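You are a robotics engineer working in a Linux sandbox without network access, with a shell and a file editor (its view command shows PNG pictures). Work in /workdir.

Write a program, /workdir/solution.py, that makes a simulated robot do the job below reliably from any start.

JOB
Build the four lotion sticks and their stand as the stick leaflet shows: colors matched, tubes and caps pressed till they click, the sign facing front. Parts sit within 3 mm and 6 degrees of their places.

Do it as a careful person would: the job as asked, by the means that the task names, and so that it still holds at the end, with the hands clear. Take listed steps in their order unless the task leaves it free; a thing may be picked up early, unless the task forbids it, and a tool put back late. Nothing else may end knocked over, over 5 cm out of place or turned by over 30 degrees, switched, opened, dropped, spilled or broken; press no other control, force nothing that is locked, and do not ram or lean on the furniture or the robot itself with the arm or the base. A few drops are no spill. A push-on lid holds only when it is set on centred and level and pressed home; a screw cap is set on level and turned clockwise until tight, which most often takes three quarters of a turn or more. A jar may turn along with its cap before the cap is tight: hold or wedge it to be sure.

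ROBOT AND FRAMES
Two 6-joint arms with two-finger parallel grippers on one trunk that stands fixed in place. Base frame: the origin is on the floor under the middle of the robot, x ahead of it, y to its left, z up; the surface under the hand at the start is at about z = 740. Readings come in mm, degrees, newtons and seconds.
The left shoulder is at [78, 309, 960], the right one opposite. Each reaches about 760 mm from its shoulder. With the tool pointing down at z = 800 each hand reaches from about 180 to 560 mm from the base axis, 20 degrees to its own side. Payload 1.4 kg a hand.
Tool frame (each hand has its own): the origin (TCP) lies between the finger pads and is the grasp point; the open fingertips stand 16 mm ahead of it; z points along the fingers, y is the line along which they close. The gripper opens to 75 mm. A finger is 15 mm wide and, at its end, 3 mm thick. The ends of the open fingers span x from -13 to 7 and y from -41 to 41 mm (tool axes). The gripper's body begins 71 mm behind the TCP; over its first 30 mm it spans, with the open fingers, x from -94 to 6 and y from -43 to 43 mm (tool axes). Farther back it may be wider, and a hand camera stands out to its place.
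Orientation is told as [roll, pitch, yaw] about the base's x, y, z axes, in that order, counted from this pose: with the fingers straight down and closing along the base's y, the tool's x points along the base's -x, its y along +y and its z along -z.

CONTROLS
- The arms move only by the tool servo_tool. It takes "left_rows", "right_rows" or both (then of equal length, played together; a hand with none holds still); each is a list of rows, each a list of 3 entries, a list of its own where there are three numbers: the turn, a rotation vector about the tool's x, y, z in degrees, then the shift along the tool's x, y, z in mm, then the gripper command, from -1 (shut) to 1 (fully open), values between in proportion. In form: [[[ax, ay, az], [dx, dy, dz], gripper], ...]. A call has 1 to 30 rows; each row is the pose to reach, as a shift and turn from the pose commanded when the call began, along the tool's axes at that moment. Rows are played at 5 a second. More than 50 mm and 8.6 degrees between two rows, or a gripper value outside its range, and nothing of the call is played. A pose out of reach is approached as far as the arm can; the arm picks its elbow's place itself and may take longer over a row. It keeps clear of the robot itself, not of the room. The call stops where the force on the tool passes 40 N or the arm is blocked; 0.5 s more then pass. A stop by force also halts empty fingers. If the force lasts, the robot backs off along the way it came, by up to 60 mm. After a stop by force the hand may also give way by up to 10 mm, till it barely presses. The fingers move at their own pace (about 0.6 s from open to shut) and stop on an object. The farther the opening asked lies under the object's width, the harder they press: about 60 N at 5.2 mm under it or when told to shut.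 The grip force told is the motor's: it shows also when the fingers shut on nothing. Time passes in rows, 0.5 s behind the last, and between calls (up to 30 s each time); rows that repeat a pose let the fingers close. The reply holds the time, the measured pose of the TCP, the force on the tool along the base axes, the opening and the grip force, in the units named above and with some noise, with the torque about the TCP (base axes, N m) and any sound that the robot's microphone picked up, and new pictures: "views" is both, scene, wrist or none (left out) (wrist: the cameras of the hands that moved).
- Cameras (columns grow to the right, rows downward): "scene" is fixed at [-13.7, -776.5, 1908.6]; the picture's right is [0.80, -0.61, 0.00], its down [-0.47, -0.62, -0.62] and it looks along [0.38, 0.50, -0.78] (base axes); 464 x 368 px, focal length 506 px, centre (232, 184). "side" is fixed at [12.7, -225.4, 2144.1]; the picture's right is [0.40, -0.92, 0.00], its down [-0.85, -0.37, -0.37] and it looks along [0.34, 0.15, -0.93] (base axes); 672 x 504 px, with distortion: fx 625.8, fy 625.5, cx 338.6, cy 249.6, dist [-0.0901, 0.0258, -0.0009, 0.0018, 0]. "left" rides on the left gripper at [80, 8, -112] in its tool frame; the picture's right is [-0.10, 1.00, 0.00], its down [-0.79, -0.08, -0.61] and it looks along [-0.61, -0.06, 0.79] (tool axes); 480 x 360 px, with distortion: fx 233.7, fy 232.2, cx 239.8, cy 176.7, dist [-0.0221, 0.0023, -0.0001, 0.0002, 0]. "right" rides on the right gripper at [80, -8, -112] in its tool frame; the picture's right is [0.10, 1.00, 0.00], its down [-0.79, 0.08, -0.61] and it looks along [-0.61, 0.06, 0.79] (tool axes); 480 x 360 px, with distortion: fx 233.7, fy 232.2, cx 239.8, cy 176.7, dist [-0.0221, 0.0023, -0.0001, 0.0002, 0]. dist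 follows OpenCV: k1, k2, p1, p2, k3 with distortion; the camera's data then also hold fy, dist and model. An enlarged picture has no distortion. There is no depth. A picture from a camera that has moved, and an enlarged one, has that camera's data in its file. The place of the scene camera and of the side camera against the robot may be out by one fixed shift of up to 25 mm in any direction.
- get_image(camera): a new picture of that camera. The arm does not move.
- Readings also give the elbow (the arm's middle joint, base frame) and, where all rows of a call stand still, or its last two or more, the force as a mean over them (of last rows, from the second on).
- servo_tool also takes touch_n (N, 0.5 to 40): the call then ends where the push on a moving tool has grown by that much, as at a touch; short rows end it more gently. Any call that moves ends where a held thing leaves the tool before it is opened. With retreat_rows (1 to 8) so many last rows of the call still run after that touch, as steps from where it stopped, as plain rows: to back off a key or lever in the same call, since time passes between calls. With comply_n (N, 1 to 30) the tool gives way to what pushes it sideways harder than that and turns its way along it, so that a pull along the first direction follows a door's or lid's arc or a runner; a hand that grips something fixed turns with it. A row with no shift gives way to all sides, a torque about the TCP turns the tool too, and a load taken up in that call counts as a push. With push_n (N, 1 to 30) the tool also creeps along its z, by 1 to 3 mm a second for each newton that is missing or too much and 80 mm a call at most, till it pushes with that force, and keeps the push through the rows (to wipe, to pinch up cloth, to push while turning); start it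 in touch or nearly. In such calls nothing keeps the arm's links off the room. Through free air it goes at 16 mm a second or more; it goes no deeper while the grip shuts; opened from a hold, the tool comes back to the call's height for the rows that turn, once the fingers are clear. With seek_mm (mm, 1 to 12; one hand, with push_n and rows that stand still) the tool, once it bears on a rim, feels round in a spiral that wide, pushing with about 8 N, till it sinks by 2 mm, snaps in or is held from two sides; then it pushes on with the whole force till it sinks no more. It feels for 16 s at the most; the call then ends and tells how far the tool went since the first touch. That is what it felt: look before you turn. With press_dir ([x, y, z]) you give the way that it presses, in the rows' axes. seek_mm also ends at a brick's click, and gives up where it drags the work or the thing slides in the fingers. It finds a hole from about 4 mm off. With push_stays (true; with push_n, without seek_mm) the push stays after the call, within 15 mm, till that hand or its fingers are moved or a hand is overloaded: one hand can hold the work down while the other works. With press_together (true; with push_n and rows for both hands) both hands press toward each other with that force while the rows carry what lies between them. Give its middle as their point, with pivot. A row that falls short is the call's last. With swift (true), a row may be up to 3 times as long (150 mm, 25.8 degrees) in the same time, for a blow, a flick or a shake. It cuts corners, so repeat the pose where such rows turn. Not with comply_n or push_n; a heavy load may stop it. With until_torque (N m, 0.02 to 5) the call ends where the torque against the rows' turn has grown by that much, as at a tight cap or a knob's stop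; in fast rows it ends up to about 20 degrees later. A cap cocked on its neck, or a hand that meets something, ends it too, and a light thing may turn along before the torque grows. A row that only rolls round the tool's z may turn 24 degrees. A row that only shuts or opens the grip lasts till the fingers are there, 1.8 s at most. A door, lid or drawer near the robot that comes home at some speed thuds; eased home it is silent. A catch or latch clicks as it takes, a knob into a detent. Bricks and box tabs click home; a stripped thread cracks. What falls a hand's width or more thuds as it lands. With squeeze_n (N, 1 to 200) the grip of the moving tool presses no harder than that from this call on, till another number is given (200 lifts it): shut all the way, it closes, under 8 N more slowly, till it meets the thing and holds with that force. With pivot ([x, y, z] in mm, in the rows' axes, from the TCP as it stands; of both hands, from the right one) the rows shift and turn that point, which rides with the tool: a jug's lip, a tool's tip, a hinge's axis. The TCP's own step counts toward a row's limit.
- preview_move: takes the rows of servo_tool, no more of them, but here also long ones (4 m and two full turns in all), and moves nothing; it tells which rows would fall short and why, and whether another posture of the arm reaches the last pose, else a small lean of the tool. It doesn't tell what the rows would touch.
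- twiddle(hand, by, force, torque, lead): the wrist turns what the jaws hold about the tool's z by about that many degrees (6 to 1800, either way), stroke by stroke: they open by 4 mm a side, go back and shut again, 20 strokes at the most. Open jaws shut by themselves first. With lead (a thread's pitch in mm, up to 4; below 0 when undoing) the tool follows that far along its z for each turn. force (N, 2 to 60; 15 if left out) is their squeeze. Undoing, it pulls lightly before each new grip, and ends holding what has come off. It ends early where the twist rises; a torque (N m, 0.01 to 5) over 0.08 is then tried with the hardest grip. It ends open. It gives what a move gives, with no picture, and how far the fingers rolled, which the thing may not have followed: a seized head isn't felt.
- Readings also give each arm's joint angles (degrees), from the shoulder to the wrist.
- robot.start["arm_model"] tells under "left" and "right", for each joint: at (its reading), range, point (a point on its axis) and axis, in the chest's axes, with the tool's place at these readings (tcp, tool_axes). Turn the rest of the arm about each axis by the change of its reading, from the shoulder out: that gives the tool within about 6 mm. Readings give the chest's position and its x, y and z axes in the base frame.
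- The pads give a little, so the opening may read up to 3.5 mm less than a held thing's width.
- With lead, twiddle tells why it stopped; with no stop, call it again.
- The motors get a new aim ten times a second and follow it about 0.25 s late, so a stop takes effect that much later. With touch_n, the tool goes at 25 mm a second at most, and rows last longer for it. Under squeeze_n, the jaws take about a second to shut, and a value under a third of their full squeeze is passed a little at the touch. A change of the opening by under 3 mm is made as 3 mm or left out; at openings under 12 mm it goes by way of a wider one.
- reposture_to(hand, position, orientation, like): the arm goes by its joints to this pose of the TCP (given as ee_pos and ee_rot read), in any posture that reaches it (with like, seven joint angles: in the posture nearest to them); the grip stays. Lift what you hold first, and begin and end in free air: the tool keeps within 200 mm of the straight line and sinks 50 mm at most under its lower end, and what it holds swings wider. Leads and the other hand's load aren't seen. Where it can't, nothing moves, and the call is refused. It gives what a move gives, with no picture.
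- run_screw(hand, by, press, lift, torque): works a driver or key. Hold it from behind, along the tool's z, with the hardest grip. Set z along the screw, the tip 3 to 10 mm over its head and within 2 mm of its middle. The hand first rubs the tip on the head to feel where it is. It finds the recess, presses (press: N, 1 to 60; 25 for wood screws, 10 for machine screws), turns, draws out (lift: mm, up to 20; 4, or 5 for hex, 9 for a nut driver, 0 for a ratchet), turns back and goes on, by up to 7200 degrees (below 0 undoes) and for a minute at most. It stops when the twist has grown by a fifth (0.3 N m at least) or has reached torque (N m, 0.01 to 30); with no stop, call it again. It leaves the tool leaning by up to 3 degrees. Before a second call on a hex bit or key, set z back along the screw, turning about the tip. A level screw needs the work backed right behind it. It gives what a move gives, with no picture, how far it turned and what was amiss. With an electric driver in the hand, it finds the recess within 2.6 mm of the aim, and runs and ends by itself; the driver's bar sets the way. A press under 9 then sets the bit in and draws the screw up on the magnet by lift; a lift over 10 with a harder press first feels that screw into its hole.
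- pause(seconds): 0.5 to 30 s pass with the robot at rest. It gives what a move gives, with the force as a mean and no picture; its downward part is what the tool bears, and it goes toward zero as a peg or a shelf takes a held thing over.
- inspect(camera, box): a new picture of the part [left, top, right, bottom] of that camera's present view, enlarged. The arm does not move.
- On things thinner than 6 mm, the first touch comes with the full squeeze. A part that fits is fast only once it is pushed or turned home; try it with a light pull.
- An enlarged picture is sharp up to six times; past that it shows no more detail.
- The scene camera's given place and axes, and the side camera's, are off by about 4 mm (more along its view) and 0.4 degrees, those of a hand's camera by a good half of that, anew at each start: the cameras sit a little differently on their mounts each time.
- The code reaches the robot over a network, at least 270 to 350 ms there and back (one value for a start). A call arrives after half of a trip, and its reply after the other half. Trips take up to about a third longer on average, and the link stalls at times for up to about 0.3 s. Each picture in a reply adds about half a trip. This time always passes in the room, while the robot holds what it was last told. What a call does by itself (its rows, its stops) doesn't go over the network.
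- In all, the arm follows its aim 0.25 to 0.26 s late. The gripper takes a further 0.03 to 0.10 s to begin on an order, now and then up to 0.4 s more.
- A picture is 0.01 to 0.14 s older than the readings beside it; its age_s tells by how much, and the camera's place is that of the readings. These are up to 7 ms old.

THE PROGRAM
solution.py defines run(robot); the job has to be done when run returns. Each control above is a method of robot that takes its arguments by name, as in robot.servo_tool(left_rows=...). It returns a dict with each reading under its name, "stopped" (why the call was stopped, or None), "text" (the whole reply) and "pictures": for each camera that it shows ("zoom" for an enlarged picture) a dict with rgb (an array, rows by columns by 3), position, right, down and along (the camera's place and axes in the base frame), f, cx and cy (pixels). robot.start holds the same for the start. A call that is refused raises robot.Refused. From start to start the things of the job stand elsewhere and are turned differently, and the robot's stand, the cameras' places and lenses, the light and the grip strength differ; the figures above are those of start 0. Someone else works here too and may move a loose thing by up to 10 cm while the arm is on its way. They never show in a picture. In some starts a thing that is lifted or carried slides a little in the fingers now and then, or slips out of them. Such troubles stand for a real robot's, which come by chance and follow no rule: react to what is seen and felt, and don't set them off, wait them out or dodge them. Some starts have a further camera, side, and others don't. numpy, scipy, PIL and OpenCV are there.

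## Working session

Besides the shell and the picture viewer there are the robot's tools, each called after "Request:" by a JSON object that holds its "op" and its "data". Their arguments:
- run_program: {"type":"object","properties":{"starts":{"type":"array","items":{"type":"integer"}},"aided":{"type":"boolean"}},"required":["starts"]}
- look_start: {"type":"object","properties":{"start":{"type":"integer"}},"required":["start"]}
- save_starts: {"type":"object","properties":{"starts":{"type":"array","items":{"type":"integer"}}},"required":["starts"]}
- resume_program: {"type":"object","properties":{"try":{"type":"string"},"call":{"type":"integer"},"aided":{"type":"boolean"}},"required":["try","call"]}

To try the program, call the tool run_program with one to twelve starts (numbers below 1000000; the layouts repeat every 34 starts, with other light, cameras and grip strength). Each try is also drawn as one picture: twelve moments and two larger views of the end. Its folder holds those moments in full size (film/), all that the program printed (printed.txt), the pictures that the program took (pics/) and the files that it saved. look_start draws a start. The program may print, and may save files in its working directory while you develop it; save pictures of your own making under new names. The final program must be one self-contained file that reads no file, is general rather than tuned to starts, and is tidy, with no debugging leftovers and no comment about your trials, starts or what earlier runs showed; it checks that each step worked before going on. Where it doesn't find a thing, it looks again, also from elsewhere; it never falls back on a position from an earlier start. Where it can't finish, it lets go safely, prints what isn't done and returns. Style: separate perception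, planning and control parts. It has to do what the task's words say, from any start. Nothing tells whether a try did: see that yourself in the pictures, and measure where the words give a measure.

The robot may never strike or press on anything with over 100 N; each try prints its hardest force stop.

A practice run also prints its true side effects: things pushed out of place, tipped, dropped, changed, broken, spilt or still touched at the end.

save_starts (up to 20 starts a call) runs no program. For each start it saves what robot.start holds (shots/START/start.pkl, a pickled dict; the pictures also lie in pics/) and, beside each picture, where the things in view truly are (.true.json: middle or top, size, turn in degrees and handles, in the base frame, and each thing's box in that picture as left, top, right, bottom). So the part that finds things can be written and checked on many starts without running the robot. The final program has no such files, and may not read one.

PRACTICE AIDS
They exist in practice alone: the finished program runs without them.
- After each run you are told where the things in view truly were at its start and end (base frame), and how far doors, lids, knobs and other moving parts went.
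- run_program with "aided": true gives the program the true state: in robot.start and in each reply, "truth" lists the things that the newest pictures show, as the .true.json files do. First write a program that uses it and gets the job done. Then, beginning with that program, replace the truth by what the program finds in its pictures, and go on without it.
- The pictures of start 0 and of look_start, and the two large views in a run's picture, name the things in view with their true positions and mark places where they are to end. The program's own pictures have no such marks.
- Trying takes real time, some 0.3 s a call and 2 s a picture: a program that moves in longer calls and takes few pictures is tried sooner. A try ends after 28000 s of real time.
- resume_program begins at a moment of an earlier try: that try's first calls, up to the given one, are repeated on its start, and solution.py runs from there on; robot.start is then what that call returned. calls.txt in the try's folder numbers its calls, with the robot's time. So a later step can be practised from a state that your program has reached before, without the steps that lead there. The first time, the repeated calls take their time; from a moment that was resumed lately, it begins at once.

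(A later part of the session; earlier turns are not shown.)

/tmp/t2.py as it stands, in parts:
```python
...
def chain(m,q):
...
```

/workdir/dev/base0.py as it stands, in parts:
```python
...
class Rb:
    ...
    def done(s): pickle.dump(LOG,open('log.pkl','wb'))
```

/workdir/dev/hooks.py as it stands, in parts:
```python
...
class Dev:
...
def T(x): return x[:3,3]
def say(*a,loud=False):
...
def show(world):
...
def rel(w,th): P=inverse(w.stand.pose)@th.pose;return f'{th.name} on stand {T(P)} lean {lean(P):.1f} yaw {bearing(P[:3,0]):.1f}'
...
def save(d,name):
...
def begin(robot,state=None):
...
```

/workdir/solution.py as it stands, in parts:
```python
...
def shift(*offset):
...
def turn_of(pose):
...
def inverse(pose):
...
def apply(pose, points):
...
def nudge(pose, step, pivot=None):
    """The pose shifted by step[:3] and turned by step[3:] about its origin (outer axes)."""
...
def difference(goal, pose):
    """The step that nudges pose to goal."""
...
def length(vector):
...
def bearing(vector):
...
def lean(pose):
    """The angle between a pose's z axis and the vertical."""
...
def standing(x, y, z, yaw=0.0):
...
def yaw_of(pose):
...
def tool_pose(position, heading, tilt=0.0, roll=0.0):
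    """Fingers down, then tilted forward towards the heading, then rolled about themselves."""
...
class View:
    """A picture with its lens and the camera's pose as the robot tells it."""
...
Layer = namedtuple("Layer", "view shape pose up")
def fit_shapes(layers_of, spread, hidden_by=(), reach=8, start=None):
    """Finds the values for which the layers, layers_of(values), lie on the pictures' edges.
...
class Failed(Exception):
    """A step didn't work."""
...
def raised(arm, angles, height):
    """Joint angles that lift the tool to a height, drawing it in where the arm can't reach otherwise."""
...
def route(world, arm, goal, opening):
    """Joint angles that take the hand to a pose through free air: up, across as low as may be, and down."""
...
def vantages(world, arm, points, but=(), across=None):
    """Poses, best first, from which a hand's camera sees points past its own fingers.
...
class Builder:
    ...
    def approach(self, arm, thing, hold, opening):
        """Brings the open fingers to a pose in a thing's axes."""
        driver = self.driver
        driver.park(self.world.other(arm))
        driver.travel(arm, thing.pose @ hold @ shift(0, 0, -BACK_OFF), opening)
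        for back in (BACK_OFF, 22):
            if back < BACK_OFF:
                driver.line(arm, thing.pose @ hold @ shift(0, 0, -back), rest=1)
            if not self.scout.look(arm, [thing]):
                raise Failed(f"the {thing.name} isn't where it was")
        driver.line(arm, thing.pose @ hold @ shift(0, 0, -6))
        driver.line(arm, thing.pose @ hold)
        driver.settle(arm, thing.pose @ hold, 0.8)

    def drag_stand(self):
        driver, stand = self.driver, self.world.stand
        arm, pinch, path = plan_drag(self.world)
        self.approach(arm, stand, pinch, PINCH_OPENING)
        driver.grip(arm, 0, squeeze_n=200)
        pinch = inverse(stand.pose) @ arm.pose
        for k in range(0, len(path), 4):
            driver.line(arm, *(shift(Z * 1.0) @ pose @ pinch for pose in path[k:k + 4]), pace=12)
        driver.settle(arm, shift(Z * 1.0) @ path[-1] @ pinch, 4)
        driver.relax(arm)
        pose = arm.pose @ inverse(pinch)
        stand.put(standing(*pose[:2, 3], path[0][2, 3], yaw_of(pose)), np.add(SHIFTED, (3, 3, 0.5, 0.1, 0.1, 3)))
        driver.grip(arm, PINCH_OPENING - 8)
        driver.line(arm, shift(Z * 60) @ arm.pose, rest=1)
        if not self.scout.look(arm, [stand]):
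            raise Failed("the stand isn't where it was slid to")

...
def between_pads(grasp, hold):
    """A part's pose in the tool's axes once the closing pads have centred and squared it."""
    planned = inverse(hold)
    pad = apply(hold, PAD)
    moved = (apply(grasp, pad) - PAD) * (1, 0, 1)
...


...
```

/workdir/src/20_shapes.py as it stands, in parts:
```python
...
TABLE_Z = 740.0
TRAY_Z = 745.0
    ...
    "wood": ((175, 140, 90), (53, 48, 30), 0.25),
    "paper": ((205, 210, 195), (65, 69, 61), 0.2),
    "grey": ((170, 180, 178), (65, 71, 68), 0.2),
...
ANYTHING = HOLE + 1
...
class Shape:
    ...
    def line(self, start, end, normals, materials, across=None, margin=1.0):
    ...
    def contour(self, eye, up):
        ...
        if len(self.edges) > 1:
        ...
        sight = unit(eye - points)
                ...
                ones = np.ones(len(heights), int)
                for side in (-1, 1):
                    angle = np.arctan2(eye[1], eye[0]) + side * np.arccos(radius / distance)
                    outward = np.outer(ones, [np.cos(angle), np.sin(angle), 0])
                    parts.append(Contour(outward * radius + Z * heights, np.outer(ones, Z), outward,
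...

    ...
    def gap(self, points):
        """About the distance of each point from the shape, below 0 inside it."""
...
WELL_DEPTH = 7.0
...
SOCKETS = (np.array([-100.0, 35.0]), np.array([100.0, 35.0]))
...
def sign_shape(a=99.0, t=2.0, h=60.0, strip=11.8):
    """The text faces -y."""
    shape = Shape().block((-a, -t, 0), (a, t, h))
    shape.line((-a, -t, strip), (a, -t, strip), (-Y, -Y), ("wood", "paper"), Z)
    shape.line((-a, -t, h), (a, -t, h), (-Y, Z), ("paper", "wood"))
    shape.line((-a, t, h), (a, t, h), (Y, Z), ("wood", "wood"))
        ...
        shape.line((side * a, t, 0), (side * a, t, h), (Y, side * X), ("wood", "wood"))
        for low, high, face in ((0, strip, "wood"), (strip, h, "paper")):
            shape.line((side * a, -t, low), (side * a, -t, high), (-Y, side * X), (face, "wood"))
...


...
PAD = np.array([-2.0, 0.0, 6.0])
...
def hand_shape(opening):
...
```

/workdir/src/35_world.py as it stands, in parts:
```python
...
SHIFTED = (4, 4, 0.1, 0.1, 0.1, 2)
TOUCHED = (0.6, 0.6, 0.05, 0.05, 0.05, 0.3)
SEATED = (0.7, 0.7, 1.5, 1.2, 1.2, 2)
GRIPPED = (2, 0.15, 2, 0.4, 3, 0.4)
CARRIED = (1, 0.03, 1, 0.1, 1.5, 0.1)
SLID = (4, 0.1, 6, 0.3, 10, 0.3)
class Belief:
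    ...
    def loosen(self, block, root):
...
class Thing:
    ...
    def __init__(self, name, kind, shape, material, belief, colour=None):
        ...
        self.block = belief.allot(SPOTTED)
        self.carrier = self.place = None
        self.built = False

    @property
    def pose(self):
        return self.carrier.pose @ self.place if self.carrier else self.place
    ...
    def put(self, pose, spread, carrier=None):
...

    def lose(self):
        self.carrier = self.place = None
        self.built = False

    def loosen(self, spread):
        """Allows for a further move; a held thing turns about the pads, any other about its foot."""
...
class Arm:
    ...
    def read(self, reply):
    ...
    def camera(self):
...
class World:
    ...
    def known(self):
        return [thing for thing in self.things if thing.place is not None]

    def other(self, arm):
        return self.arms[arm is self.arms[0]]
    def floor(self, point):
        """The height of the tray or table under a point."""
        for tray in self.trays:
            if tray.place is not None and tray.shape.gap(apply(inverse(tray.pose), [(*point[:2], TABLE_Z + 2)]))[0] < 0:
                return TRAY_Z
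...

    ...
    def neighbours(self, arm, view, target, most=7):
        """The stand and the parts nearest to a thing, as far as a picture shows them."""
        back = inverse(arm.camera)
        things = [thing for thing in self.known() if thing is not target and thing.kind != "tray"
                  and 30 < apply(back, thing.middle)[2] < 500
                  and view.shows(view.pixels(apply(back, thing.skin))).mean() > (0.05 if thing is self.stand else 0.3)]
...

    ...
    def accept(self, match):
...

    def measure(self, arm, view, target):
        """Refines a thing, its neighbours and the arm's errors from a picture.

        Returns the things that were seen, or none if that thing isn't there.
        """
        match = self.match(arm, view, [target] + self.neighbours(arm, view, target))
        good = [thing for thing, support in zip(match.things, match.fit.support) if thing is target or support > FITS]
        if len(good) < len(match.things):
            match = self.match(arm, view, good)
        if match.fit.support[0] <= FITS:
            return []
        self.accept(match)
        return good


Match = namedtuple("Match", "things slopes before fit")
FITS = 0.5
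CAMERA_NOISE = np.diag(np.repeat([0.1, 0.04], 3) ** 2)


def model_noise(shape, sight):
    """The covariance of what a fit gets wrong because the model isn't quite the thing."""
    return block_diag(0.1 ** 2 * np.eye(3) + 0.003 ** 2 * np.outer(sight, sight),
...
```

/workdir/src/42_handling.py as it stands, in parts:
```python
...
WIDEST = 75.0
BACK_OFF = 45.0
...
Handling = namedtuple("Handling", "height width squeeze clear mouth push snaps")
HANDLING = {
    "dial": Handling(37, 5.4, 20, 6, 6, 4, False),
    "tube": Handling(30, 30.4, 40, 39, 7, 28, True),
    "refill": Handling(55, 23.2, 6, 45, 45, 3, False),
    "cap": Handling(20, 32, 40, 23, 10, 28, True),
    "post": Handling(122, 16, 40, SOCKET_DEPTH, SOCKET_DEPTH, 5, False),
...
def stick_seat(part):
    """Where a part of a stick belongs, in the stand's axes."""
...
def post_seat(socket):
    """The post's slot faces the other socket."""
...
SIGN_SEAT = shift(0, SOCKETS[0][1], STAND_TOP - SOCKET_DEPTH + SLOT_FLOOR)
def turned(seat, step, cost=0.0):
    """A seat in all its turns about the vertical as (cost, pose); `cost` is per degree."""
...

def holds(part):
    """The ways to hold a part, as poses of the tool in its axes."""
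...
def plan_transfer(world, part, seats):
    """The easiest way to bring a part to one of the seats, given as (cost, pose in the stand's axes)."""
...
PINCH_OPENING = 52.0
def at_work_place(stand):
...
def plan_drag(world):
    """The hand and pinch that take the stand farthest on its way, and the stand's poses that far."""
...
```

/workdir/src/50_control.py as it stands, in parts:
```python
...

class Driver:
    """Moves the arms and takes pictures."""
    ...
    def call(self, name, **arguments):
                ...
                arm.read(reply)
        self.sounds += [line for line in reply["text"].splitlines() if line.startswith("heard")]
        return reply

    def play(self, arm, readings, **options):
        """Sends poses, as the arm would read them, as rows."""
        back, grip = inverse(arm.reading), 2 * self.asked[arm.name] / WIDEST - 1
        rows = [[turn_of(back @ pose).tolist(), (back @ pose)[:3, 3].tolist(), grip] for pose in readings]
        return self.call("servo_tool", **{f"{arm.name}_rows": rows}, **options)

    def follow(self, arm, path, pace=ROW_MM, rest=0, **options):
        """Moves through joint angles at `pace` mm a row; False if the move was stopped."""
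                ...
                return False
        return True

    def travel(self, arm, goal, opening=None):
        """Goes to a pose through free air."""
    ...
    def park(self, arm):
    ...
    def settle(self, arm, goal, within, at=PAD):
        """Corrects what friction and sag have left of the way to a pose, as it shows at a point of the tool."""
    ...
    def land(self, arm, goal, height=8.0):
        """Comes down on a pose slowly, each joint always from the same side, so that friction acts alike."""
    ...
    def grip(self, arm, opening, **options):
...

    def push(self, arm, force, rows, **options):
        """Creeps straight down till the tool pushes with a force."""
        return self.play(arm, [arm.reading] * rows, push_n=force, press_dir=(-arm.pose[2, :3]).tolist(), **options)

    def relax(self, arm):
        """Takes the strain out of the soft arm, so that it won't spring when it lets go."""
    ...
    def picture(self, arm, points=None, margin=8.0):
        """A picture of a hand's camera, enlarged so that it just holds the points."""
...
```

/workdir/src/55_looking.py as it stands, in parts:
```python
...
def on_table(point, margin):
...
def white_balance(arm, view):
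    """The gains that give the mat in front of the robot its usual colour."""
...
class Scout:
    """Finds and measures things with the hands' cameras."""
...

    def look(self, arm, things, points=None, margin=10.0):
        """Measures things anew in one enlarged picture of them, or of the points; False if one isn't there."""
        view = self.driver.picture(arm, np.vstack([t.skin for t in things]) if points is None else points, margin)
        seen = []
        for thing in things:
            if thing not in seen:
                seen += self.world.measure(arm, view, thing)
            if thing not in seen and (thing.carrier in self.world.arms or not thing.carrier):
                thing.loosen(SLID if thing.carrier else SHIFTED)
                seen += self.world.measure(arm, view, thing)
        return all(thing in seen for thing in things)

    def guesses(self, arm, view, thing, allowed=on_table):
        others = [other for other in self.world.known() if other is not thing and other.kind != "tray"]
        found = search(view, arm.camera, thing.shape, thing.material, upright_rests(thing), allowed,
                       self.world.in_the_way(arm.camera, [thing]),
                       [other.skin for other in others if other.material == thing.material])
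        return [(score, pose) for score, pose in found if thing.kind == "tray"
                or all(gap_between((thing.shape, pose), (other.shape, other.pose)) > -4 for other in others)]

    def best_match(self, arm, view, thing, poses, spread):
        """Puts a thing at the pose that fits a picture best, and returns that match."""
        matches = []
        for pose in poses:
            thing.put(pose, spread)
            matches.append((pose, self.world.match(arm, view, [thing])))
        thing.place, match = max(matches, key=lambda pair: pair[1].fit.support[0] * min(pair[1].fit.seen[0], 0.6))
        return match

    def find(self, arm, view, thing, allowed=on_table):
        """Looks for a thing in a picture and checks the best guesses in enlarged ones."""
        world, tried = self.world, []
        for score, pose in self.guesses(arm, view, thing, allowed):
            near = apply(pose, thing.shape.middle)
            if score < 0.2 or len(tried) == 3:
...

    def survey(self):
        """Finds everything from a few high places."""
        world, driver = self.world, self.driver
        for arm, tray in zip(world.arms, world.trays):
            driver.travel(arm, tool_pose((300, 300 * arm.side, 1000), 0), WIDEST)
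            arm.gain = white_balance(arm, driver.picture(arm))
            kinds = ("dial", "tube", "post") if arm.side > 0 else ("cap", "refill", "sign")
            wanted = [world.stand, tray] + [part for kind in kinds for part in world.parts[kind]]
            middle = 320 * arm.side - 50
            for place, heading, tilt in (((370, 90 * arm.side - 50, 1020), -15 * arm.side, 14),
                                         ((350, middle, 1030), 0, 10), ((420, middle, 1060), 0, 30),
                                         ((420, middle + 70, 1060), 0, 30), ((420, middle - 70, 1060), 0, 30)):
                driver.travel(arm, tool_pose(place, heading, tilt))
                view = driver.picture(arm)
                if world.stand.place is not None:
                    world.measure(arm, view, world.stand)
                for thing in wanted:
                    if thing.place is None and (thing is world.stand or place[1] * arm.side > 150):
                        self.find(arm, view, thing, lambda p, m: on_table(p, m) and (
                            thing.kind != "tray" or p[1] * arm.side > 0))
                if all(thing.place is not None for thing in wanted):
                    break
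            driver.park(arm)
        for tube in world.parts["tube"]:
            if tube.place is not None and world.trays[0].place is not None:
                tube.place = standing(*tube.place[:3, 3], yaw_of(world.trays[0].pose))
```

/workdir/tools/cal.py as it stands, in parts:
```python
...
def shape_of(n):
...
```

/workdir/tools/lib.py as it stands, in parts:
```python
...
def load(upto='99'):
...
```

```bash
cd /workdir && grep -h "left the tool" runs/*/dev.txt | cut -c1-330 | head -3; grep -h -o "heard.*" runs/*/dev.txt | sort | uniq -c | sort -rn | head; grep -n -B12 -A6 "left the tool" runs/009_start18/dev.txt | grep -v fit | cut -c1-170; grep -A8 "squeeze_n=200" runs/013_start6/dev.txt | grep -A1 -B4 "after" | cut -c1-170 | head -24
```

```text
[53 73s]   R n=6 [-48.1  27.6   1. ] err [30.5 -0.3  3.6] at [507.9  20.  786.2] F [0.9 0.6 0. ] w 0.0 46.2 stopped in row 5 (right hand): the held thing left the tool; the commanded pose is now the stopped in row 5 (right hand): the held thing left the tool; the commanded pose is now the measured one
      7 heard: snap
      3 heard: snap']
      3 heard: snap stopped in row 3 (right hand): it sank and bears again, or is held from two sides; the commanded pose is now the measured one
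      1 heard: thud
112-[43 58s]     right [-0.   1.2  0.   1.2  1.  -1.1  7.   4.9  6.1  0.   0.   0.3  0.  -0.1 -0.1 -0.1  0.1 -0.1  0.1 -0.1 -0. ]
113-[43 58s] SAVED survey after call 43
114-[44 62s]   R n=13 [ 217.5  342.6 -170.5] err [-0.3 -2.3  1.4] at [505.8 -13.6 824.2] F [-5.  -2.9 -1.2] w 52.1 0.0 
117-[46 64s]   R n=3 [  6.8   2.  -20.8] err [-0.   0.4 -0.7] at [515.2  -9.7 801.4] F [-2.5 -0.6  1. ] w 52.1 0.1 
119-[48 66s]   R n=2 [  6.2  -0.2 -13.8] err [1.4 1.5 1.3] at [522.9  -7.9 788.8] F [-6.2 -3.8  0.4] w 52.1 0.0 
120-[49 68s]   R n=1 [ 1.1 -1.  -6.7] err [ 0.4 -1.3 -0.5] at [524.3 -10.2 781.6] F [-4.4 -2.8  2.1] w 52.1 0.0 
121-[50 68s]   R n=1 [-0.4  1.3  0.5] err [-0.1 -0.9 -1.9] at [523.8  -9.8 780.1] F [3.4 3.6 0.3] w 52.1 0.1 
122-[51 70s]   R n=1 [0.1 0.9 1.9] err [-0.4  0.  -1.2] at [523.5  -8.9 780.8] F [-0.8 -2.  -0.5] w 52.1 0.1 
123-[52 71s]   R n=2 [0. 0. 0.] squeeze_n=200 err [1.  1.4 1.2] at [524.5  -7.5 782. ] F [ 0.  -0.8  0.6] w 25.8 59.9 
124:[53 73s]   R n=6 [-48.1  27.6   1. ] err [30.5 -0.3  3.6] at [507.9  20.  786.2] F [0.9 0.6 0. ] w 0.0 46.2 stopped in row 5 (right hand): the held thing left the too
125-[54 76s]   R n=8 [-95.6   0.3  -4.6] err [-1.2 -1.  -1. ] at [412.3  20.  782.1] F [ 2.8  1.8 -0.4] w 0.0 46.4 
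126-[55 78s]   R n=6 [-62.6  -1.5  -0.5] err [-0.4 -1.2  0.3] at [349.5  17.6 783.3] F [ 2.8  3.6 -2. ] w 0.0 46.1 
127-[56 79s]   R n=4 [-45.9  -7.   -1.5] err [0.3 1.4 0.2] at [303.9  12.2 783.1] F [-2.3 -2.5  0.5] w 0.0 46.4 
128-[57 81s]   R n=4 [0. 0. 0.] comply_n=1 err [-1.2  0.1 -0.4] at [302.8  12.3 782.7] F [ 2.8  2.6 -0.5] w 0.0 45.7 
129-[58 82s]   R n=2 [0. 0. 0.] err [-0.2 -0.4  0.2] at [302.6  11.9 783. ] F [ 2.6  2.  -0.4] w 44.0 0.0 
130-[59 84s]   R n=5 [-0.1 -0.1 59.4] err [ 0.7 -0.6 -1. ] at [303.3  11.3 841.9] F [ 0.9  0.2 -2. ] w 44.0 0.0 
[327 507s]   R n=2 [0. 0. 0.] squeeze_n=200 err [-0.4  0.3 -0.3] at [288.2  81.2 861. ] F [-3.  -1.7  0.6] w 32.8 0.0 
[328 508s]   R n=4 [ -8.7 -14.   41.7] err [ 2.5 -0.2 -2.4] at [281.9  67.3 900.8] F [ 0.7  1.  -0.1] w 32.8 0.1 
[329 508s]   fit15 pRef:0.24 Sta:0.96 pTub:0.80 pDia:0.38 (4) seen 0.51 [ 0.3 -0.7 -1.8  0.2  0.1  0. ] [-0.4  0.6 -0.7 -0.6 -0.5 -0. ]
[329 508s]   fit16 pRef:0.23 Sta:0.96 pTub:0.80 (3) seen 0.51 [ 0.4 -0.7 -1.9  0.2  0.1  0. ] [-0.4  0.5 -0.7 -0.6 -0.5 -0. ]
[329 508s] after False purple refill on stand [-86.4  -9.1  60.5] lean 0.5 yaw -179.9
[329 508s] SAVED purple_refill after call 329
[329 508s] ===== green refill right tilt 15 headings -15 57
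--
[354 555s]   R n=2 [0. 0. 0.] squeeze_n=200 err [ 0.4 -0.6 -1.5] at [285.7  22.  870.5] F [1.2 1.9 0.7] w 33.6 0.1 
[355 557s]   R n=4 [ -6.9 -10.4  43.1] err [ 0.6 -0.1 -1.8] at [279.3  11.7 912.2] F [ 0.8 -0.3 -1.7] w 33.6 0.2 
[356 557s]   fit33 gRef:0.21 Sta:0.94 gTub:0.75 gDia:0.44 (7) seen 0.55 [ 0.2 -0.3 -0.7  0.1  0.1  0. ] [-0.   0.5 -0.2 -0.7 -0.1 -0. ]
[356 557s]   fit34 gRef:0.21 Sta:0.94 gTub:0.75 pTub:0.82 (4) seen 0.55 [ 0.2 -0.4 -0.8  0.1  0.1  0. ] [-0.   0.5 -0.2 -0.7 -0.1 -0. ]
[356 557s] after False green refill on stand [-28.4  -9.9  65.9] lean 0.6 yaw 165.0
[356 557s] SAVED green_refill after call 356
[356 557s] ===== orange refill right tilt 15 headings -15 43
--
[385 612s]   R n=2 [0. 0. 0.] squeeze_n=200 err [-0.4 -1.1 -1.6] at [282.7 -35.3 888. ] F [1.6 3.  0.4] w 33.6 0.1 
[386 614s]   R n=4 [-8.6 -8.9 43.2] err [ 1.1  2.1 -1.9] at [275.2 -41.9 929.5] F [ 1.4  0.7 -1.8] w 33.6 0.2 
[387 614s]   fit54 oRef:0.23 Sta:0.98 oTub:0.80 gRef:0.33 (8) seen 0.89 [ 0.5 -0.9  0.3 -0.   0.1 -0.2] [-1.3  0.1 -1.8 -0.8 -3.9  0. ]
[387 614s]   fit55 oRef:0.23 Sta:0.98 oTub:0.80 oDia:0.83 (5) seen 0.89 [ 0.5 -0.9  0.3 -0.   0.1 -0.2] [-1.2  0.  -1.9 -0.9 -4.   0. ]
[387 614s] after False orange refill on stand [ 29.3 -11.1  83.2] lean 0.1 yaw 150.1
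[387 614s] SAVED orange_refill after call 387
[387 614s] ===== blue refill right tilt 15 headings 0 43
--
```

```bash
cd /workdir && git add -A src dev tools >/dev/null 2>&1; git commit -qm "state before job loop" ; python3 - <<'E'
import re
def sub(f,a,b,n=1):
    s=open(f).read();assert s.count(a)>=1,(f,a);open(f,'w').write(s.replace(a,b) if n==0 else s.replace(a,b,n))
f='src/20_shapes.py'
sub(f,'''    "paper": (''','''    "ochre": ((170, 138, 55), (66, 52, 16), 0.6),
    "paper": (''')
sub(f,'''("wood", "paper"), Z)''','''("ochre", "paper"), Z)''')
sub(f,'''(-Y, Z), ("paper", "wood"))''','''(-Y, Z), ("paper", ANYTHING))''')
sub(f,'''    for side in (-1, 1):
        shape.line((-a, side * t, 0), (a, side * t, 0), (side * Y, -Z), ("wood", "wood"))
''','''    for side, band in ((-1, "ochre"), (1, "wood")):
        shape.line((-a, side * t, 0), (a, side * t, 0), (side * Y, -Z), (band, "wood"))
''')
sub(f,'''((0, strip, "wood"), (strip''','''((0, strip, "ochre"), (strip''')
f='src/35_world.py'
sub(f,'''        self.carrier = self.place = None
        self.built = False

    @property
    def pose(self):''','''        self.carrier = self.place = self.last_seen = None
        self.built = False

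    @property
    def known(self):
        return self.place is not None and (not isinstance(self.carrier, Thing) or self.carrier.known)

    @property
    def pose(self):''')
sub(f,'''    def lose(self):
        self.carrier''','''    def lose(self):
        self.last_seen = self.middle if self.known else self.last_seen
        self.carrier''')
sub(f,'''if thing.place is not None]

    def other''','''if thing.known]

    def other''')
sub(f,'''            if tray.place is not None and tray.shape.gap(''','''            if not tray.known or tray.shape.gap(''')
s=open(f).read();a=s.index('    def measure(self');b=s.index('Match = namedtuple')
s=s[:a]+'''    def measure(self, arm, view, target):
        """Refines a thing, its neighbours and the arm's errors from a picture.

        Returns the things that were seen, or none if that thing isn't at or near its place.
        """
        covariance = self.belief.covariance.copy()
        for _ in range(2):
            match = self.match(arm, view, [target] + self.neighbours(arm, view, target))
            if match.fit.seen[0] < HIDDEN:
                break
            good = [target] + [thing for thing, support in zip(match.things[1:], match.fit.support[1:]) if support > FITS]
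            if len(good) < len(match.things):
                match = self.match(arm, view, good)
            if match.fit.support[0] > FITS:
                self.accept(match)
                return good
            target.loosen(SLID if target.carrier in self.arms else NUDGED if target.carrier else SHIFTED)
        self.belief.covariance = covariance
        return []


'''+s[b:]
s=s.replace('FITS = 0.5\n','FITS, HIDDEN = 0.5, 0.05\n').replace('GRIPPED = ','NUDGED = (1.5, 1.5, 3, 3, 3, 2)\nGRIPPED = ')
open(f,'w').write(s)
sub(f,'''        """The stand and the parts nearest to a thing, as far as a picture shows them."""
        back = inverse(arm.camera)
        things = [thing for thing in self.known() if thing is not target and thing.kind != "tray"
                  and 30''','''        """The stand and the parts nearest to a thing, as far as a picture shows them."""
        back = inverse(arm.camera)
        things = [thing for thing in self.known() if thing is not target and thing.kind != "tray"
                  and not (thing.built and thing.kind == "refill") and 30''')
f='src/42_handling.py'
sub(f,'''"dial": Handling(37, 5.4, 20, 6, 6, 4, False)''','''"dial": Handling(37, 5.4, 20, WELL_DEPTH, WELL_DEPTH, 4, False)''')
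sub(f,'''"refill": Handling(55, 23.2, 6, 45, 45, 3, False)''','''"refill": Handling(55, 23.2, 15, 45, 45, 4, False)''')
sub(f,'''28, True)''','''30, True)''',0)
sub(f,'''def holds(part):''','''def seats_for(world, part):
    """(cost, pose in the stand's axes) of the seats that will do for a part.

    A tube's label should face the front; a post that no hand can turn far enough may go in crosswise first.
    """
    if part.kind == "sign":
        return [(0, SIGN_SEAT)]
    if part.kind == "post":
        return turned(post_seat(SOCKETS[world.parts["post"].index(part)]), 90, 1.0)
    return turned(stick_seat(part), 15, 5.0 * (part.kind == "tube"))


def bases_of(world, part):
    """The parts that a part goes onto or into."""
    kind = {"tube": "dial", "refill": "tube", "cap": "tube", "sign": "post"}.get(part.kind)
    return [base for base in world.parts.get(kind, []) if base.colour == part.colour]


def true_seat(world, part, seat):
    """A seat in the base frame, moved sideways to where the mouth of the part below it is seen."""
    bases = bases_of(world, part)
    mouths = sorted((apply(base.place, Z * (seat[2, 3] + HANDLING[part.kind].mouth - base.place[2, 3]))
                     for base in bases), key=lambda mouth: mouth[0])
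    if bases:
        yaw = bearing(mouths[1] - mouths[0]) if part.kind == "sign" else yaw_of(seat)
        seat = standing(*np.mean(mouths, axis=0)[:2], seat[2, 3], yaw)
    return world.stand.pose @ seat


def offset(part, pose):
    """How far a part's foot is beside, and how far above, where a pose would have it."""
    ends = np.outer((-1, 1), X) * {"sign": 95, "post": 8}.get(part.kind, 0)
    misses = apply(part.pose, ends) - apply(pose, ends)
    return np.linalg.norm(misses[:, :2], axis=1).max(), misses[:, 2].max()


def sits_right(world, part):
    """Whether a part is in its place on the stand."""
    seat = world.stand.pose @ min(seats_for(world, part), key=lambda option: option[0])[1]
    beside, above = offset(part, seat)
    return beside < 3 and abs(above) < 3 and lean(part.pose) < 5


def holds(part):''')
f='src/50_control.py'
sub(f,'''if line.startswith("heard")]
        return reply
''','''if line.startswith("heard")]
        for arm in self.world.arms:
            part = arm.held
            if part and (arm.opening < HANDLING[part.kind].width / 2
                         or f"{arm.name} hand): the held thing left" in (reply.get("stopped") or "")):
                part.lose()
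                arm.held = None
                raise Failed(f"the {part.name} isn't in the fingers")
        return reply
''')
sub(f,'''    def push(self, arm, force, rows, **options):
        """Creeps straight down till the tool pushes with a force."""
        return self.play(arm, [arm.reading] * rows, push_n=force, press_dir=(-arm.pose[2, :3]).tolist(), **options)
''','''    def push(self, arm, force, rows, aside=(0, 0), **options):
        """Creeps down till the tool pushes with a force."""
        self.play(arm, [shift(*aside, 0) @ arm.reading] * rows, **downward(arm, force), **options)
''')
sub(f,'''class Driver:''','''def downward(arm, force):
    """The options of a move that presses straight down."""
    return {"push_n": force, "press_dir": (-arm.pose[2, :3]).tolist()}


class Driver:''')
f='src/55_looking.py'
s=open(f).read();a=s.index('    def look(self');b=s.index('    def guesses')
s=s[:a]+'''    def look(self, arm, things, points=None, margin=10.0):
        """Measures things anew in one enlarged picture of them, or of the points; returns what was seen."""
        view = self.driver.picture(arm, np.vstack([t.skin for t in things]) if points is None else points, margin)
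        seen = []
        for thing in things:
            if thing not in seen:
                seen += self.world.measure(arm, view, thing)
        return seen

    def go_to_see(self, arm, points, but=(), across=None):
        """Takes a hand to where its camera sees the points; False if there is no such place."""
        for tool in itertools.islice(vantages(self.world, arm, points, but, across), 8):
            try:
                route(self.world, arm, tool, WIDEST)
            except Failed:
                continue
            self.driver.travel(arm, tool, WIDEST)
            return True
        return False

    def free_arms(self, point):
        return sorted((arm for arm in self.world.arms if not arm.held), key=lambda arm: length(arm.chain.foot - point))

    def confirm(self, thing, arm=None):
        """Whether a thing is where it is thought to be, as seen from where a hand is or else from elsewhere."""
        if arm and thing in self.look(arm, [thing], margin=20):
            return True
        for arm in self.free_arms(thing.middle):
            self.driver.park(self.world.other(arm))
            if self.go_to_see(arm, thing.skin, [thing]) and thing in self.look(arm, [thing], margin=20):
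                return True
        return False

'''+s[b:]
a=s.index('    def survey(self')
s=s[:a]+'''    def survey(self):
        """Looks for whatever isn't known from a few high places."""
        world, driver = self.world, self.driver
        for arm, tray in zip(world.arms, world.trays):
            kinds = ("dial", "tube", "post") if arm.side > 0 else ("cap", "refill", "sign")
            wanted = [world.stand, tray] + [part for kind in kinds for part in world.parts[kind]]
            middle = 320 * arm.side - 50
            for place, heading, tilt in (((370, 90 * arm.side - 50, 1020), -15 * arm.side, 14),
                                         ((350, middle, 1030), 0, 10), ((420, middle, 1060), 0, 30),
                                         ((420, middle + 70, 1060), 0, 30), ((420, middle - 70, 1060), 0, 30)):
                driver.travel(arm, tool_pose(place, heading, tilt))
                view = driver.picture(arm)
                if world.stand.known:
                    world.measure(arm, view, world.stand)
                for thing in wanted:
                    if not thing.known and (thing is world.stand or place[1] * arm.side > 150):
                        self.find(arm, view, thing, lambda p, m: on_table(p, m) and (
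                            thing.kind != "tray" or p[1] * arm.side > 0))
                if all(thing.known for thing in wanted):
                    break
            driver.park(arm)
        for tube in world.parts["tube"]:
            if tube.known and world.trays[0].known:
                tube.place = standing(*tube.place[:3, 3], yaw_of(world.trays[0].pose))

    def balance_colours(self):
        for arm in self.world.arms:
            self.driver.travel(arm, tool_pose((300, 300 * arm.side, 1000), 0), WIDEST)
            arm.gain = white_balance(arm, self.driver.picture(arm))

    def locate(self, thing):
        """Finds a thing that isn't known: first round where it was last seen, then all over the table."""
        world, driver = self.world, self.driver
        grid = [np.array([x, y, TABLE_Z]) for x in (520, 300) for y in (-50, 250, -350)]
        for k, spot in enumerate(([] if thing.last_seen is None else [thing.last_seen]) + grid):
            spot = np.array([*spot[:2], TABLE_Z + 20])
            area = spot + [(x, y, 0) for x in range(-100, 101, 50) for y in range(-100, 101, 50)]
            for arm, across in itertools.product(self.free_arms(spot), (Y, X) if k == 0 else (Y,)):
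                if thing.known:
                    return
                if length((arm.chain.foot - spot)[:2]) < 720:
                    driver.park(world.other(arm))
                    if self.go_to_see(arm, area, across=across):
                        view = driver.picture(arm)
                        if world.stand.known:
                            world.measure(arm, view, world.stand)
                        self.find(arm, view, thing)
        if not thing.known:
            raise Failed(f"the {thing.name} is nowhere to be seen")
'''
s=s.replace('''        return [(score, pose) for score, pose in found if thing.kind == "tray"
                or all(''','''        if thing.kind not in ("stand", "tray"):
            found = [(score, shift(Z * (self.world.floor(pose[:3, 3]) - TRAY_Z)) @ pose) for score, pose in found]
        return [(score, pose) for score, pose in found if thing.kind == "tray"
                or all(''')
s=s.replace('''                return True
            thing.lose()
''','''                return True
            thing.place = None
''')
open(f,'w').write(s)
E
cat > src/60_building.py <<'E'


# ======================================================================================
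# Control 3: setting a held part into its seat
# ======================================================================================

HOVER = 2.5
PROBE = 3.5
AIM = 0.9


class Fitter:
    """Feels a part into its seat: aim by eye just above the mouth, dip a little, see whether it went in."""

    def __init__(self, scout, part, seat):
        self.scout, self.driver, self.world = scout, scout.driver, scout.world
        self.part, self.seat, self.arm, self.handling = part, seat, part.carrier, HANDLING[part.kind]
        self.bases = bases_of(self.world, part)
        self.eyes = [self.arm]

    def target(self, height=0.0):
        return shift(Z * height) @ true_seat(self.world, self.part, self.seat)

    def tool(self, height):
        return self.target(height) @ inverse(self.part.place)

    def offset(self):
        return offset(self.part, self.target())

    def foot(self, height):
        """Points of the part's foot when it is so high above its seat."""
        skin = self.part.shape.skin
        return apply(self.target(height), skin[(skin[:, 2] < 3) & (abs(skin[:, 0]) > abs(skin[:, 0]).max() - 35)])

    def look(self, touched=False):
        """Measures the part and what it goes into; returns what was seen."""
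        self.part.loosen(np.multiply(CARRIED, 1.0 if touched else 0.3))
        if touched:
            self.world.stand.loosen(TOUCHED)
            for base in self.bases:
                base.loosen(ROCKED)
        things = [self.part] + (self.bases or [self.world.stand])
        points = np.vstack([thing.skin for thing in [self.part] + self.bases] + [self.foot(self.handling.mouth)])
        return [thing for arm in self.eyes for thing in self.scout.look(arm, things, points, 12)]

    def come(self):
        """Carries the part to just above its seat."""
        driver, stand, handling = self.driver, self.world.stand, self.handling
        driver.park(self.world.other(self.arm))
        driver.travel(self.arm, self.tool(handling.clear + 18))
        self.part.loosen(CARRIED)
        if stand not in self.scout.look(self.arm, [stand]) + self.look() and not self.scout.confirm(stand):
            stand.lose()
            raise Failed("the stand isn't where it was")
        if handling.clear > handling.mouth:
            driver.line(self.arm, self.tool(handling.clear + 6), rest=1)
            self.look()
            driver.line(self.arm, self.tool(handling.mouth + 10), pace=8, rest=1)

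    def add_eye(self):
        """Brings the other hand's camera to watch from the side."""
        other, mouth = self.world.other(self.arm), self.handling.mouth
        points = np.vstack([self.foot(mouth + height) for height in (-8 if self.bases else 1, 3, 12)])
        if self.scout.go_to_see(other, points, [self.part] + self.bases, points.mean(0) - self.arm.camera[:3, 3]):
            self.eyes = [other, self.arm]
            self.scout.look(other, [self.world.stand])
            self.look()

    def aim(self):
        gain = 1.0
        for landing in range(8):
            step = difference(self.tool(self.handling.mouth + HOVER), self.arm.pose)
            self.driver.land(self.arm, nudge(self.arm.pose, gain * step))
            self.look()
            beside = self.offset()[0]
            if beside < AIM * (1 + 0.1 * landing):
                break
            gain = 1.0 if beside > 2 or landing == 0 else 0.6

    def dip(self):
        """Lowers the part a little into the mouth; False if it stays on the rim or slips off beside it."""
        depth = self.handling.mouth - PROBE
        for _ in range(2):
            self.driver.line(self.arm, shift(Z * min(depth - self.offset()[1], -1)) @ self.arm.pose, pace=1.4)
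            self.look(touched=True)
            beside, above = self.offset()
            if not depth + 1 < above < self.handling.mouth - 1:
                break
        return above < depth + 1.5 and beside < 2

    def enter(self):
        for attempt in range(8):
            if attempt == (0 if self.part.kind in ("cap", "post", "sign") else 2):
                self.add_eye()
            self.aim()
            if self.dip():
                return
            self.driver.line(self.arm, shift(Z * (self.handling.mouth + 8 - self.offset()[1])) @ self.arm.pose, pace=3)
            self.look(touched=True)
        raise Failed(f"the {self.part.name} doesn't go in")

    def lower(self):
        """Guides the part down inside its seat, as far as it goes freely."""
        above = self.offset()[1]
        while above > 8:
            self.driver.line(self.arm, self.tool(max(above - 14, 3)), pace=3)
            self.look(touched=True)
            before, above = above, self.offset()[1]
            if before - above < 2:
                break

    def press(self):
        """Pushes the part home, harder and harder if it has to click."""
        driver, sounds = self.driver, self.driver.sounds
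        sounds.clear()
        driver.push(self.arm, 4, 8)
        for force in (10, 15, 20, 25, 30, 30) if self.handling.snaps else ():
            if any("snap" in sound or "click" in sound for sound in sounds):
                return
            driver.push(self.arm, force, 6, aside=(self.target()[:2, 3] - self.part.pose[:2, 3]) * 0.7)
        if self.handling.snaps and not any("snap" in sound or "click" in sound for sound in sounds):
            raise Failed(f"the {self.part.name} doesn't click")
        self.look(touched=True)
        if self.offset()[1] > (12 if self.part.kind == "refill" else 4):
            raise Failed(f"the {self.part.name} doesn't go home")

    def fit(self):
        self.come()
        self.enter()
        self.lower()
        self.press()


# ======================================================================================
# Control 4: the job
# ======================================================================================

TRIES = 7
LIFT = 30.0


class Builder:
    def __init__(self, driver):
        self.driver, self.world, self.scout = driver, driver.world, Scout(driver)

    def approach(self, arm, thing, hold, opening):
        """Brings the open fingers to a pose in a thing's axes."""
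        driver = self.driver
        driver.park(self.world.other(arm))
        driver.travel(arm, thing.pose @ hold @ shift(0, 0, -BACK_OFF), opening)
        for back in (BACK_OFF, 22):
            if back < BACK_OFF:
                driver.line(arm, thing.pose @ hold @ shift(0, 0, -back), rest=1)
            if thing not in self.scout.look(arm, [thing]):
                thing.lose()
                raise Failed(f"the {thing.name} isn't where it was")
        driver.line(arm, thing.pose @ hold @ shift(0, 0, -6))
        driver.line(arm, thing.pose @ hold)
        driver.settle(arm, thing.pose @ hold, 0.8)

    def drag_stand(self):
        """Slides the stand towards the work place, as far as one grip takes it."""
        driver, stand = self.driver, self.world.stand
        self.scout.locate(stand)
        arm, pinch, path = plan_drag(self.world)
        self.approach(arm, stand, pinch, PINCH_OPENING)
        driver.push(arm, 2, 3)
        driver.grip(arm, 0, squeeze_n=200)
        pinch = inverse(stand.pose) @ arm.pose
        for k in range(0, len(path), 4):
            if arm.opening < 10:
                break
            driver.line(arm, *(pose @ pinch for pose in path[k:k + 4]), pace=10, **downward(arm, 2))
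            pose = arm.pose @ inverse(pinch)
            stand.put(standing(*pose[:2, 3], path[0][2, 3], yaw_of(pose)), SLID_ALONG)
        driver.relax(arm)
        driver.grip(arm, PINCH_OPENING - 8)
        driver.line(arm, shift(Z * 60) @ arm.pose, rest=1)
        if not self.scout.confirm(stand, arm):
            stand.lose()
            raise Failed("the stand didn't follow the hand")

    def take(self, part, plan):
        driver, arm, handling = self.driver, plan.arm, HANDLING[part.kind]
        self.approach(arm, part, plan.pick @ plan.hold, handling.width + 22)
        grasp = inverse(arm.pose) @ part.pose @ plan.pick
        driver.grip(arm, 0, squeeze_n=12)
        part.put(arm.pose @ between_pads(grasp, plan.hold), GRIPPED, arm)
        arm.held = part
        driver.line(arm, shift(Z * LIFT) @ arm.pose, pace=10, rest=1)
        driver.grip(arm, 0, squeeze_n=handling.squeeze)
        if not (-3.5 < arm.opening - handling.width < 2 and part in self.scout.look(arm, [part])):
            driver.line(arm, shift(-Z * LIFT) @ arm.pose, pace=8)
            self.release(arm, part.pose, SHIFTED)
            raise Failed(f"the fingers took the {part.name} badly")

    def release(self, arm, pose, spread, carrier=None):
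        """Lets go of a part, which then settles at about this pose, and backs off."""
        driver, part = self.driver, arm.held
        driver.relax(arm)
        part.put(pose, spread, carrier)
        arm.held = None
        driver.grip(arm, HANDLING[part.kind].width + 10, squeeze_n=200)
        driver.line(arm, arm.pose @ shift(0, 0, -BACK_OFF), rest=1)

    def place(self, part):
        """Takes a part, sets it into its seat and checks that it sits there."""
        world, scout = self.world, self.scout
        scout.locate(world.stand)
        scout.locate(part)
        plan = plan_transfer(world, part, seats_for(world, part))
        if plan.pick is not None:
            self.take(part, plan)
        fitter = Fitter(scout, part, plan.seat)
        fitter.fit()
        self.release(plan.arm, fitter.target(), SEATED, world.stand)
        seen = scout.confirm(part, plan.arm)
        part.built = HANDLING[part.kind].snaps or (seen and sits_right(world, part))
        if not seen and not part.built:
            part.lose()
            raise Failed(f"the {part.name} isn't in its seat")

    def recover(self):
        """Gets both hands into free air."""
        for arm in self.world.arms:
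            try:
                if not arm.held:
                    self.driver.grip(arm, max(self.driver.asked[arm.name], min(arm.opening + 20, WIDEST)), squeeze_n=200)
                lift = raised(arm, arm.angles, min(arm.pose[2, 3] + 70, 990))
                if lift:
                    self.driver.follow(arm, lift, 10, rest=1)
                if arm.held:
                    arm.held.loosen(SLID)
                    self.scout.look(arm, [arm.held])
            except Failed as trouble:
                print(trouble)

    def persist(self, done, step):
        """Repeats a step till it is done."""
        for _ in range(TRIES):
            if done():
                return
            try:
                step()
            except (Failed, self.driver.robot.Refused) as trouble:
                print(trouble)
                self.recover()
        if not done():
            raise Failed("giving up")

    def build(self):
        world = self.world
        self.scout.balance_colours()
        self.scout.survey()
        self.persist(lambda: world.stand.known and at_work_place(world.stand), self.drag_stand)
        for part in itertools.chain(*world.parts.values()):
            self.persist(lambda: part.built, lambda: self.place(part))

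    def finish(self):
        for arm in self.world.arms:
            self.driver.park(arm)


def between_pads(grasp, hold):
    """A part's pose in the tool's axes once the closing pads have centred and squared it."""
    planned = inverse(hold)
    pad = apply(hold, PAD)
    moved = (apply(grasp, pad) - PAD) * (1, 0, 1)
    return shift(moved) @ nudge(planned, np.r_[0, 0, 0, 0, difference(grasp, planned)[4], 0], PAD)


def run(robot):
    builder = Builder(Driver(robot))
    try:
        builder.build()
    except (Failed, robot.Refused) as trouble:
        print(trouble)
    builder.finish()
    left = [part.name for parts in builder.world.parts.values() for part in parts if not part.built]
    print("Not done: " + ", ".join(left) if left else "All parts are in place.")
E
python3 - <<'E'
f='/workdir/src/35_world.py';s=open(f).read()
s=s.replace('TOUCHED = ','SLID_ALONG = (7, 7, 0.6, 0.2, 0.2, 5)\nTOUCHED = ').replace('NUDGED = ','ROCKED = (0.3, 0.3, 0.1, 0.5, 0.5, 0)\nNUDGED = ')
open(f,'w').write(s)
f='/workdir/src/55_looking.py';s=open(f).read()
s=s.replace('''        world, driver = self.world, self.driver
        grid =''','''        world, driver = self.world, self.driver
        if thing.known:
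            return
        grid =''')
open(f,'w').write(s)
E
cat > dev/job.py <<'E'
def wrap_method(cls,name,after=None,before=None):
    f=getattr(cls,name)
    def g(self,*a,**k):
        if before: before(self,*a,**k)
        r=f(self,*a,**k)
        if after: after(self,r,*a,**k)
        return r
    setattr(cls,name,g)
class Stat: lands=dips=0;t0=0
def _look(s,r,touched=False):
    m=difference(s.part.pose,s.target())
    say(sys._getframe(2).f_code.co_name,s.part.name,''.join(str(r.count(t)) for t in [s.part]+(s.bases or [s.world.stand])),m[:3],m[3:],'grasp',T(s.part.place),'F',np.array(Dev.F),*[f'lean {lean(t.place):.1f}' for t in s.bases])
wrap_method(Fitter,'look',_look)
def _inc(n):
    def f(*a,**k): setattr(Stat,n,getattr(Stat,n)+1)
    return f
wrap_method(Driver,'land',_inc('lands'));wrap_method(Fitter,'dip',_inc('dips'))
def _take(s,part,plan): say('=====',part.name,plan.arm.name,'tilt',round(180-lean(plan.hold)),'headings',round(bearing(-(part.pose@plan.hold)[:3,0])),round(bearing(-(s.world.stand.pose@plan.seat@plan.hold)[:3,0])))
wrap_method(Builder,'take',lambda s,r,part,plan: say('held',T(part.place),turn_of(plan.hold@part.place),plan.arm.opening),_take)
def _placed(s,r,part):
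    say('PLACED',part.built,rel(s.world,part),'lands',Stat.lands,'dips',Stat.dips,f'cpu {time.process_time():.0f}');Stat.lands=Stat.dips=0;save(s.driver,part.name.replace(' ','_'))
wrap_method(Builder,'place',_placed)
wrap_method(Scout,'survey',lambda s,r:(show(s.world),save(s.driver,'survey')))
wrap_method(Builder,'drag_stand',lambda s,r:(say('DRAGGED',T(s.world.stand.pose),round(yaw_of(s.world.stand.pose))),save(s.driver,'stand')))
wrap_method(Builder,'recover',lambda s,r:save(s.driver,f'recover{Dev.calls}'),lambda s:say('TROUBLE',sys.exc_info()[1],[f.name for f in traceback.extract_tb(sys.exc_info()[2])][2:]))
wrap_method(Scout,'locate',None,lambda s,t:t.known or say('LOCATE',t.name,t.last_seen))
wrap_method(Scout,'find',lambda s,r,arm,view,t,*a:say('find',t.name,r,T(t.pose) if r else '',round(lean(t.pose)) if r else ''))
_run=run
def run(robot):
    Dev.keep=KEEP
    if STATE:
        d=begin(robot,STATE);Scout.balance_colours=Scout.survey=lambda s:None
    else: d=begin(robot)
    Driver.__new__=lambda c,r:d;Driver.__init__=lambda s,r:None
    try: _run(robot)
    except Exception: say(traceback.format_exc()[-600:],loud=True)
    say('END');print(Dev.calls,'calls',f'{Dev.t:.0f}s cpu {time.process_time():.0f}')
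E
cat > tools/job.sh <<'E'
#!/bin/sh
# job.sh [state-file] : full job with logging
cd /workdir; (cat src/[0-9]*.py dev/hooks.py; echo "STATE='${1:+/workdir/runs/$1.state}';KEEP=${KEEP:-True}"; cat dev/job.py $EXTRA) > solution.py; python3 -m py_compile solution.py
E
chmod +x tools/job.sh; tools/job.sh; python3 -m pyflakes solution.py 2>/dev/null | head; df -h /workdir | tail -1; du -sh runs
cat > /tmp/s2.py <<'E'
import sys;sys.path.insert(0,'/workdir/tools')
from cal import *
np.set_printoptions(precision=1,suppress=True,linewidth=200)
for f in ['022_start6/fit/0004','022_start6/fit/0012','009_start1/fit/0081','009_start6/fit/0081','009_start18/fit/0075']:
    p=pickle.load(open('/workdir/runs/'+f+'.pkl','rb'))
    hid=[(shape_of(m) if m else hand_shape(round(p['openings'][j])),q) for j,(m,q) in enumerate(p['hidden'])]
    v=View(p['pic'],p['gain']);S=sign_shape()
    r=fit_shapes(lambda x:[Layer(v,S,nudge(p['poses'][0],x),p['up'])],[2,2,2,1,1,1],hid)
    print(f,p['support'][0].round(2),r.support[0].round(2),r.values)
E
python3 /tmp/s2.py
```

```text
/dev/vda        252G  3.0G   79G   4% /
1.5G	runs
022_start6/fit/0004 0.32 0.85 [-0.3  0.3 -0.6  0.3  0.4 -0. ]
022_start6/fit/0012 0.9 0.91 [ 0.  -0.3  0.2  0.  -0.  -0. ]
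009_start1/fit/0081 0.73 0.93 [-0.1  0.1 -0.7 -0.3 -0.  -0.1]
009_start6/fit/0081 0.76 0.95 [ 0.   0.1 -0.2 -0.1 -0.2 -0.1]
009_start18/fit/0075 0.79 0.93 [ 0.1  0.1 -0.8 -0.1 -0.1 -0. ]bash: git: command not found
```

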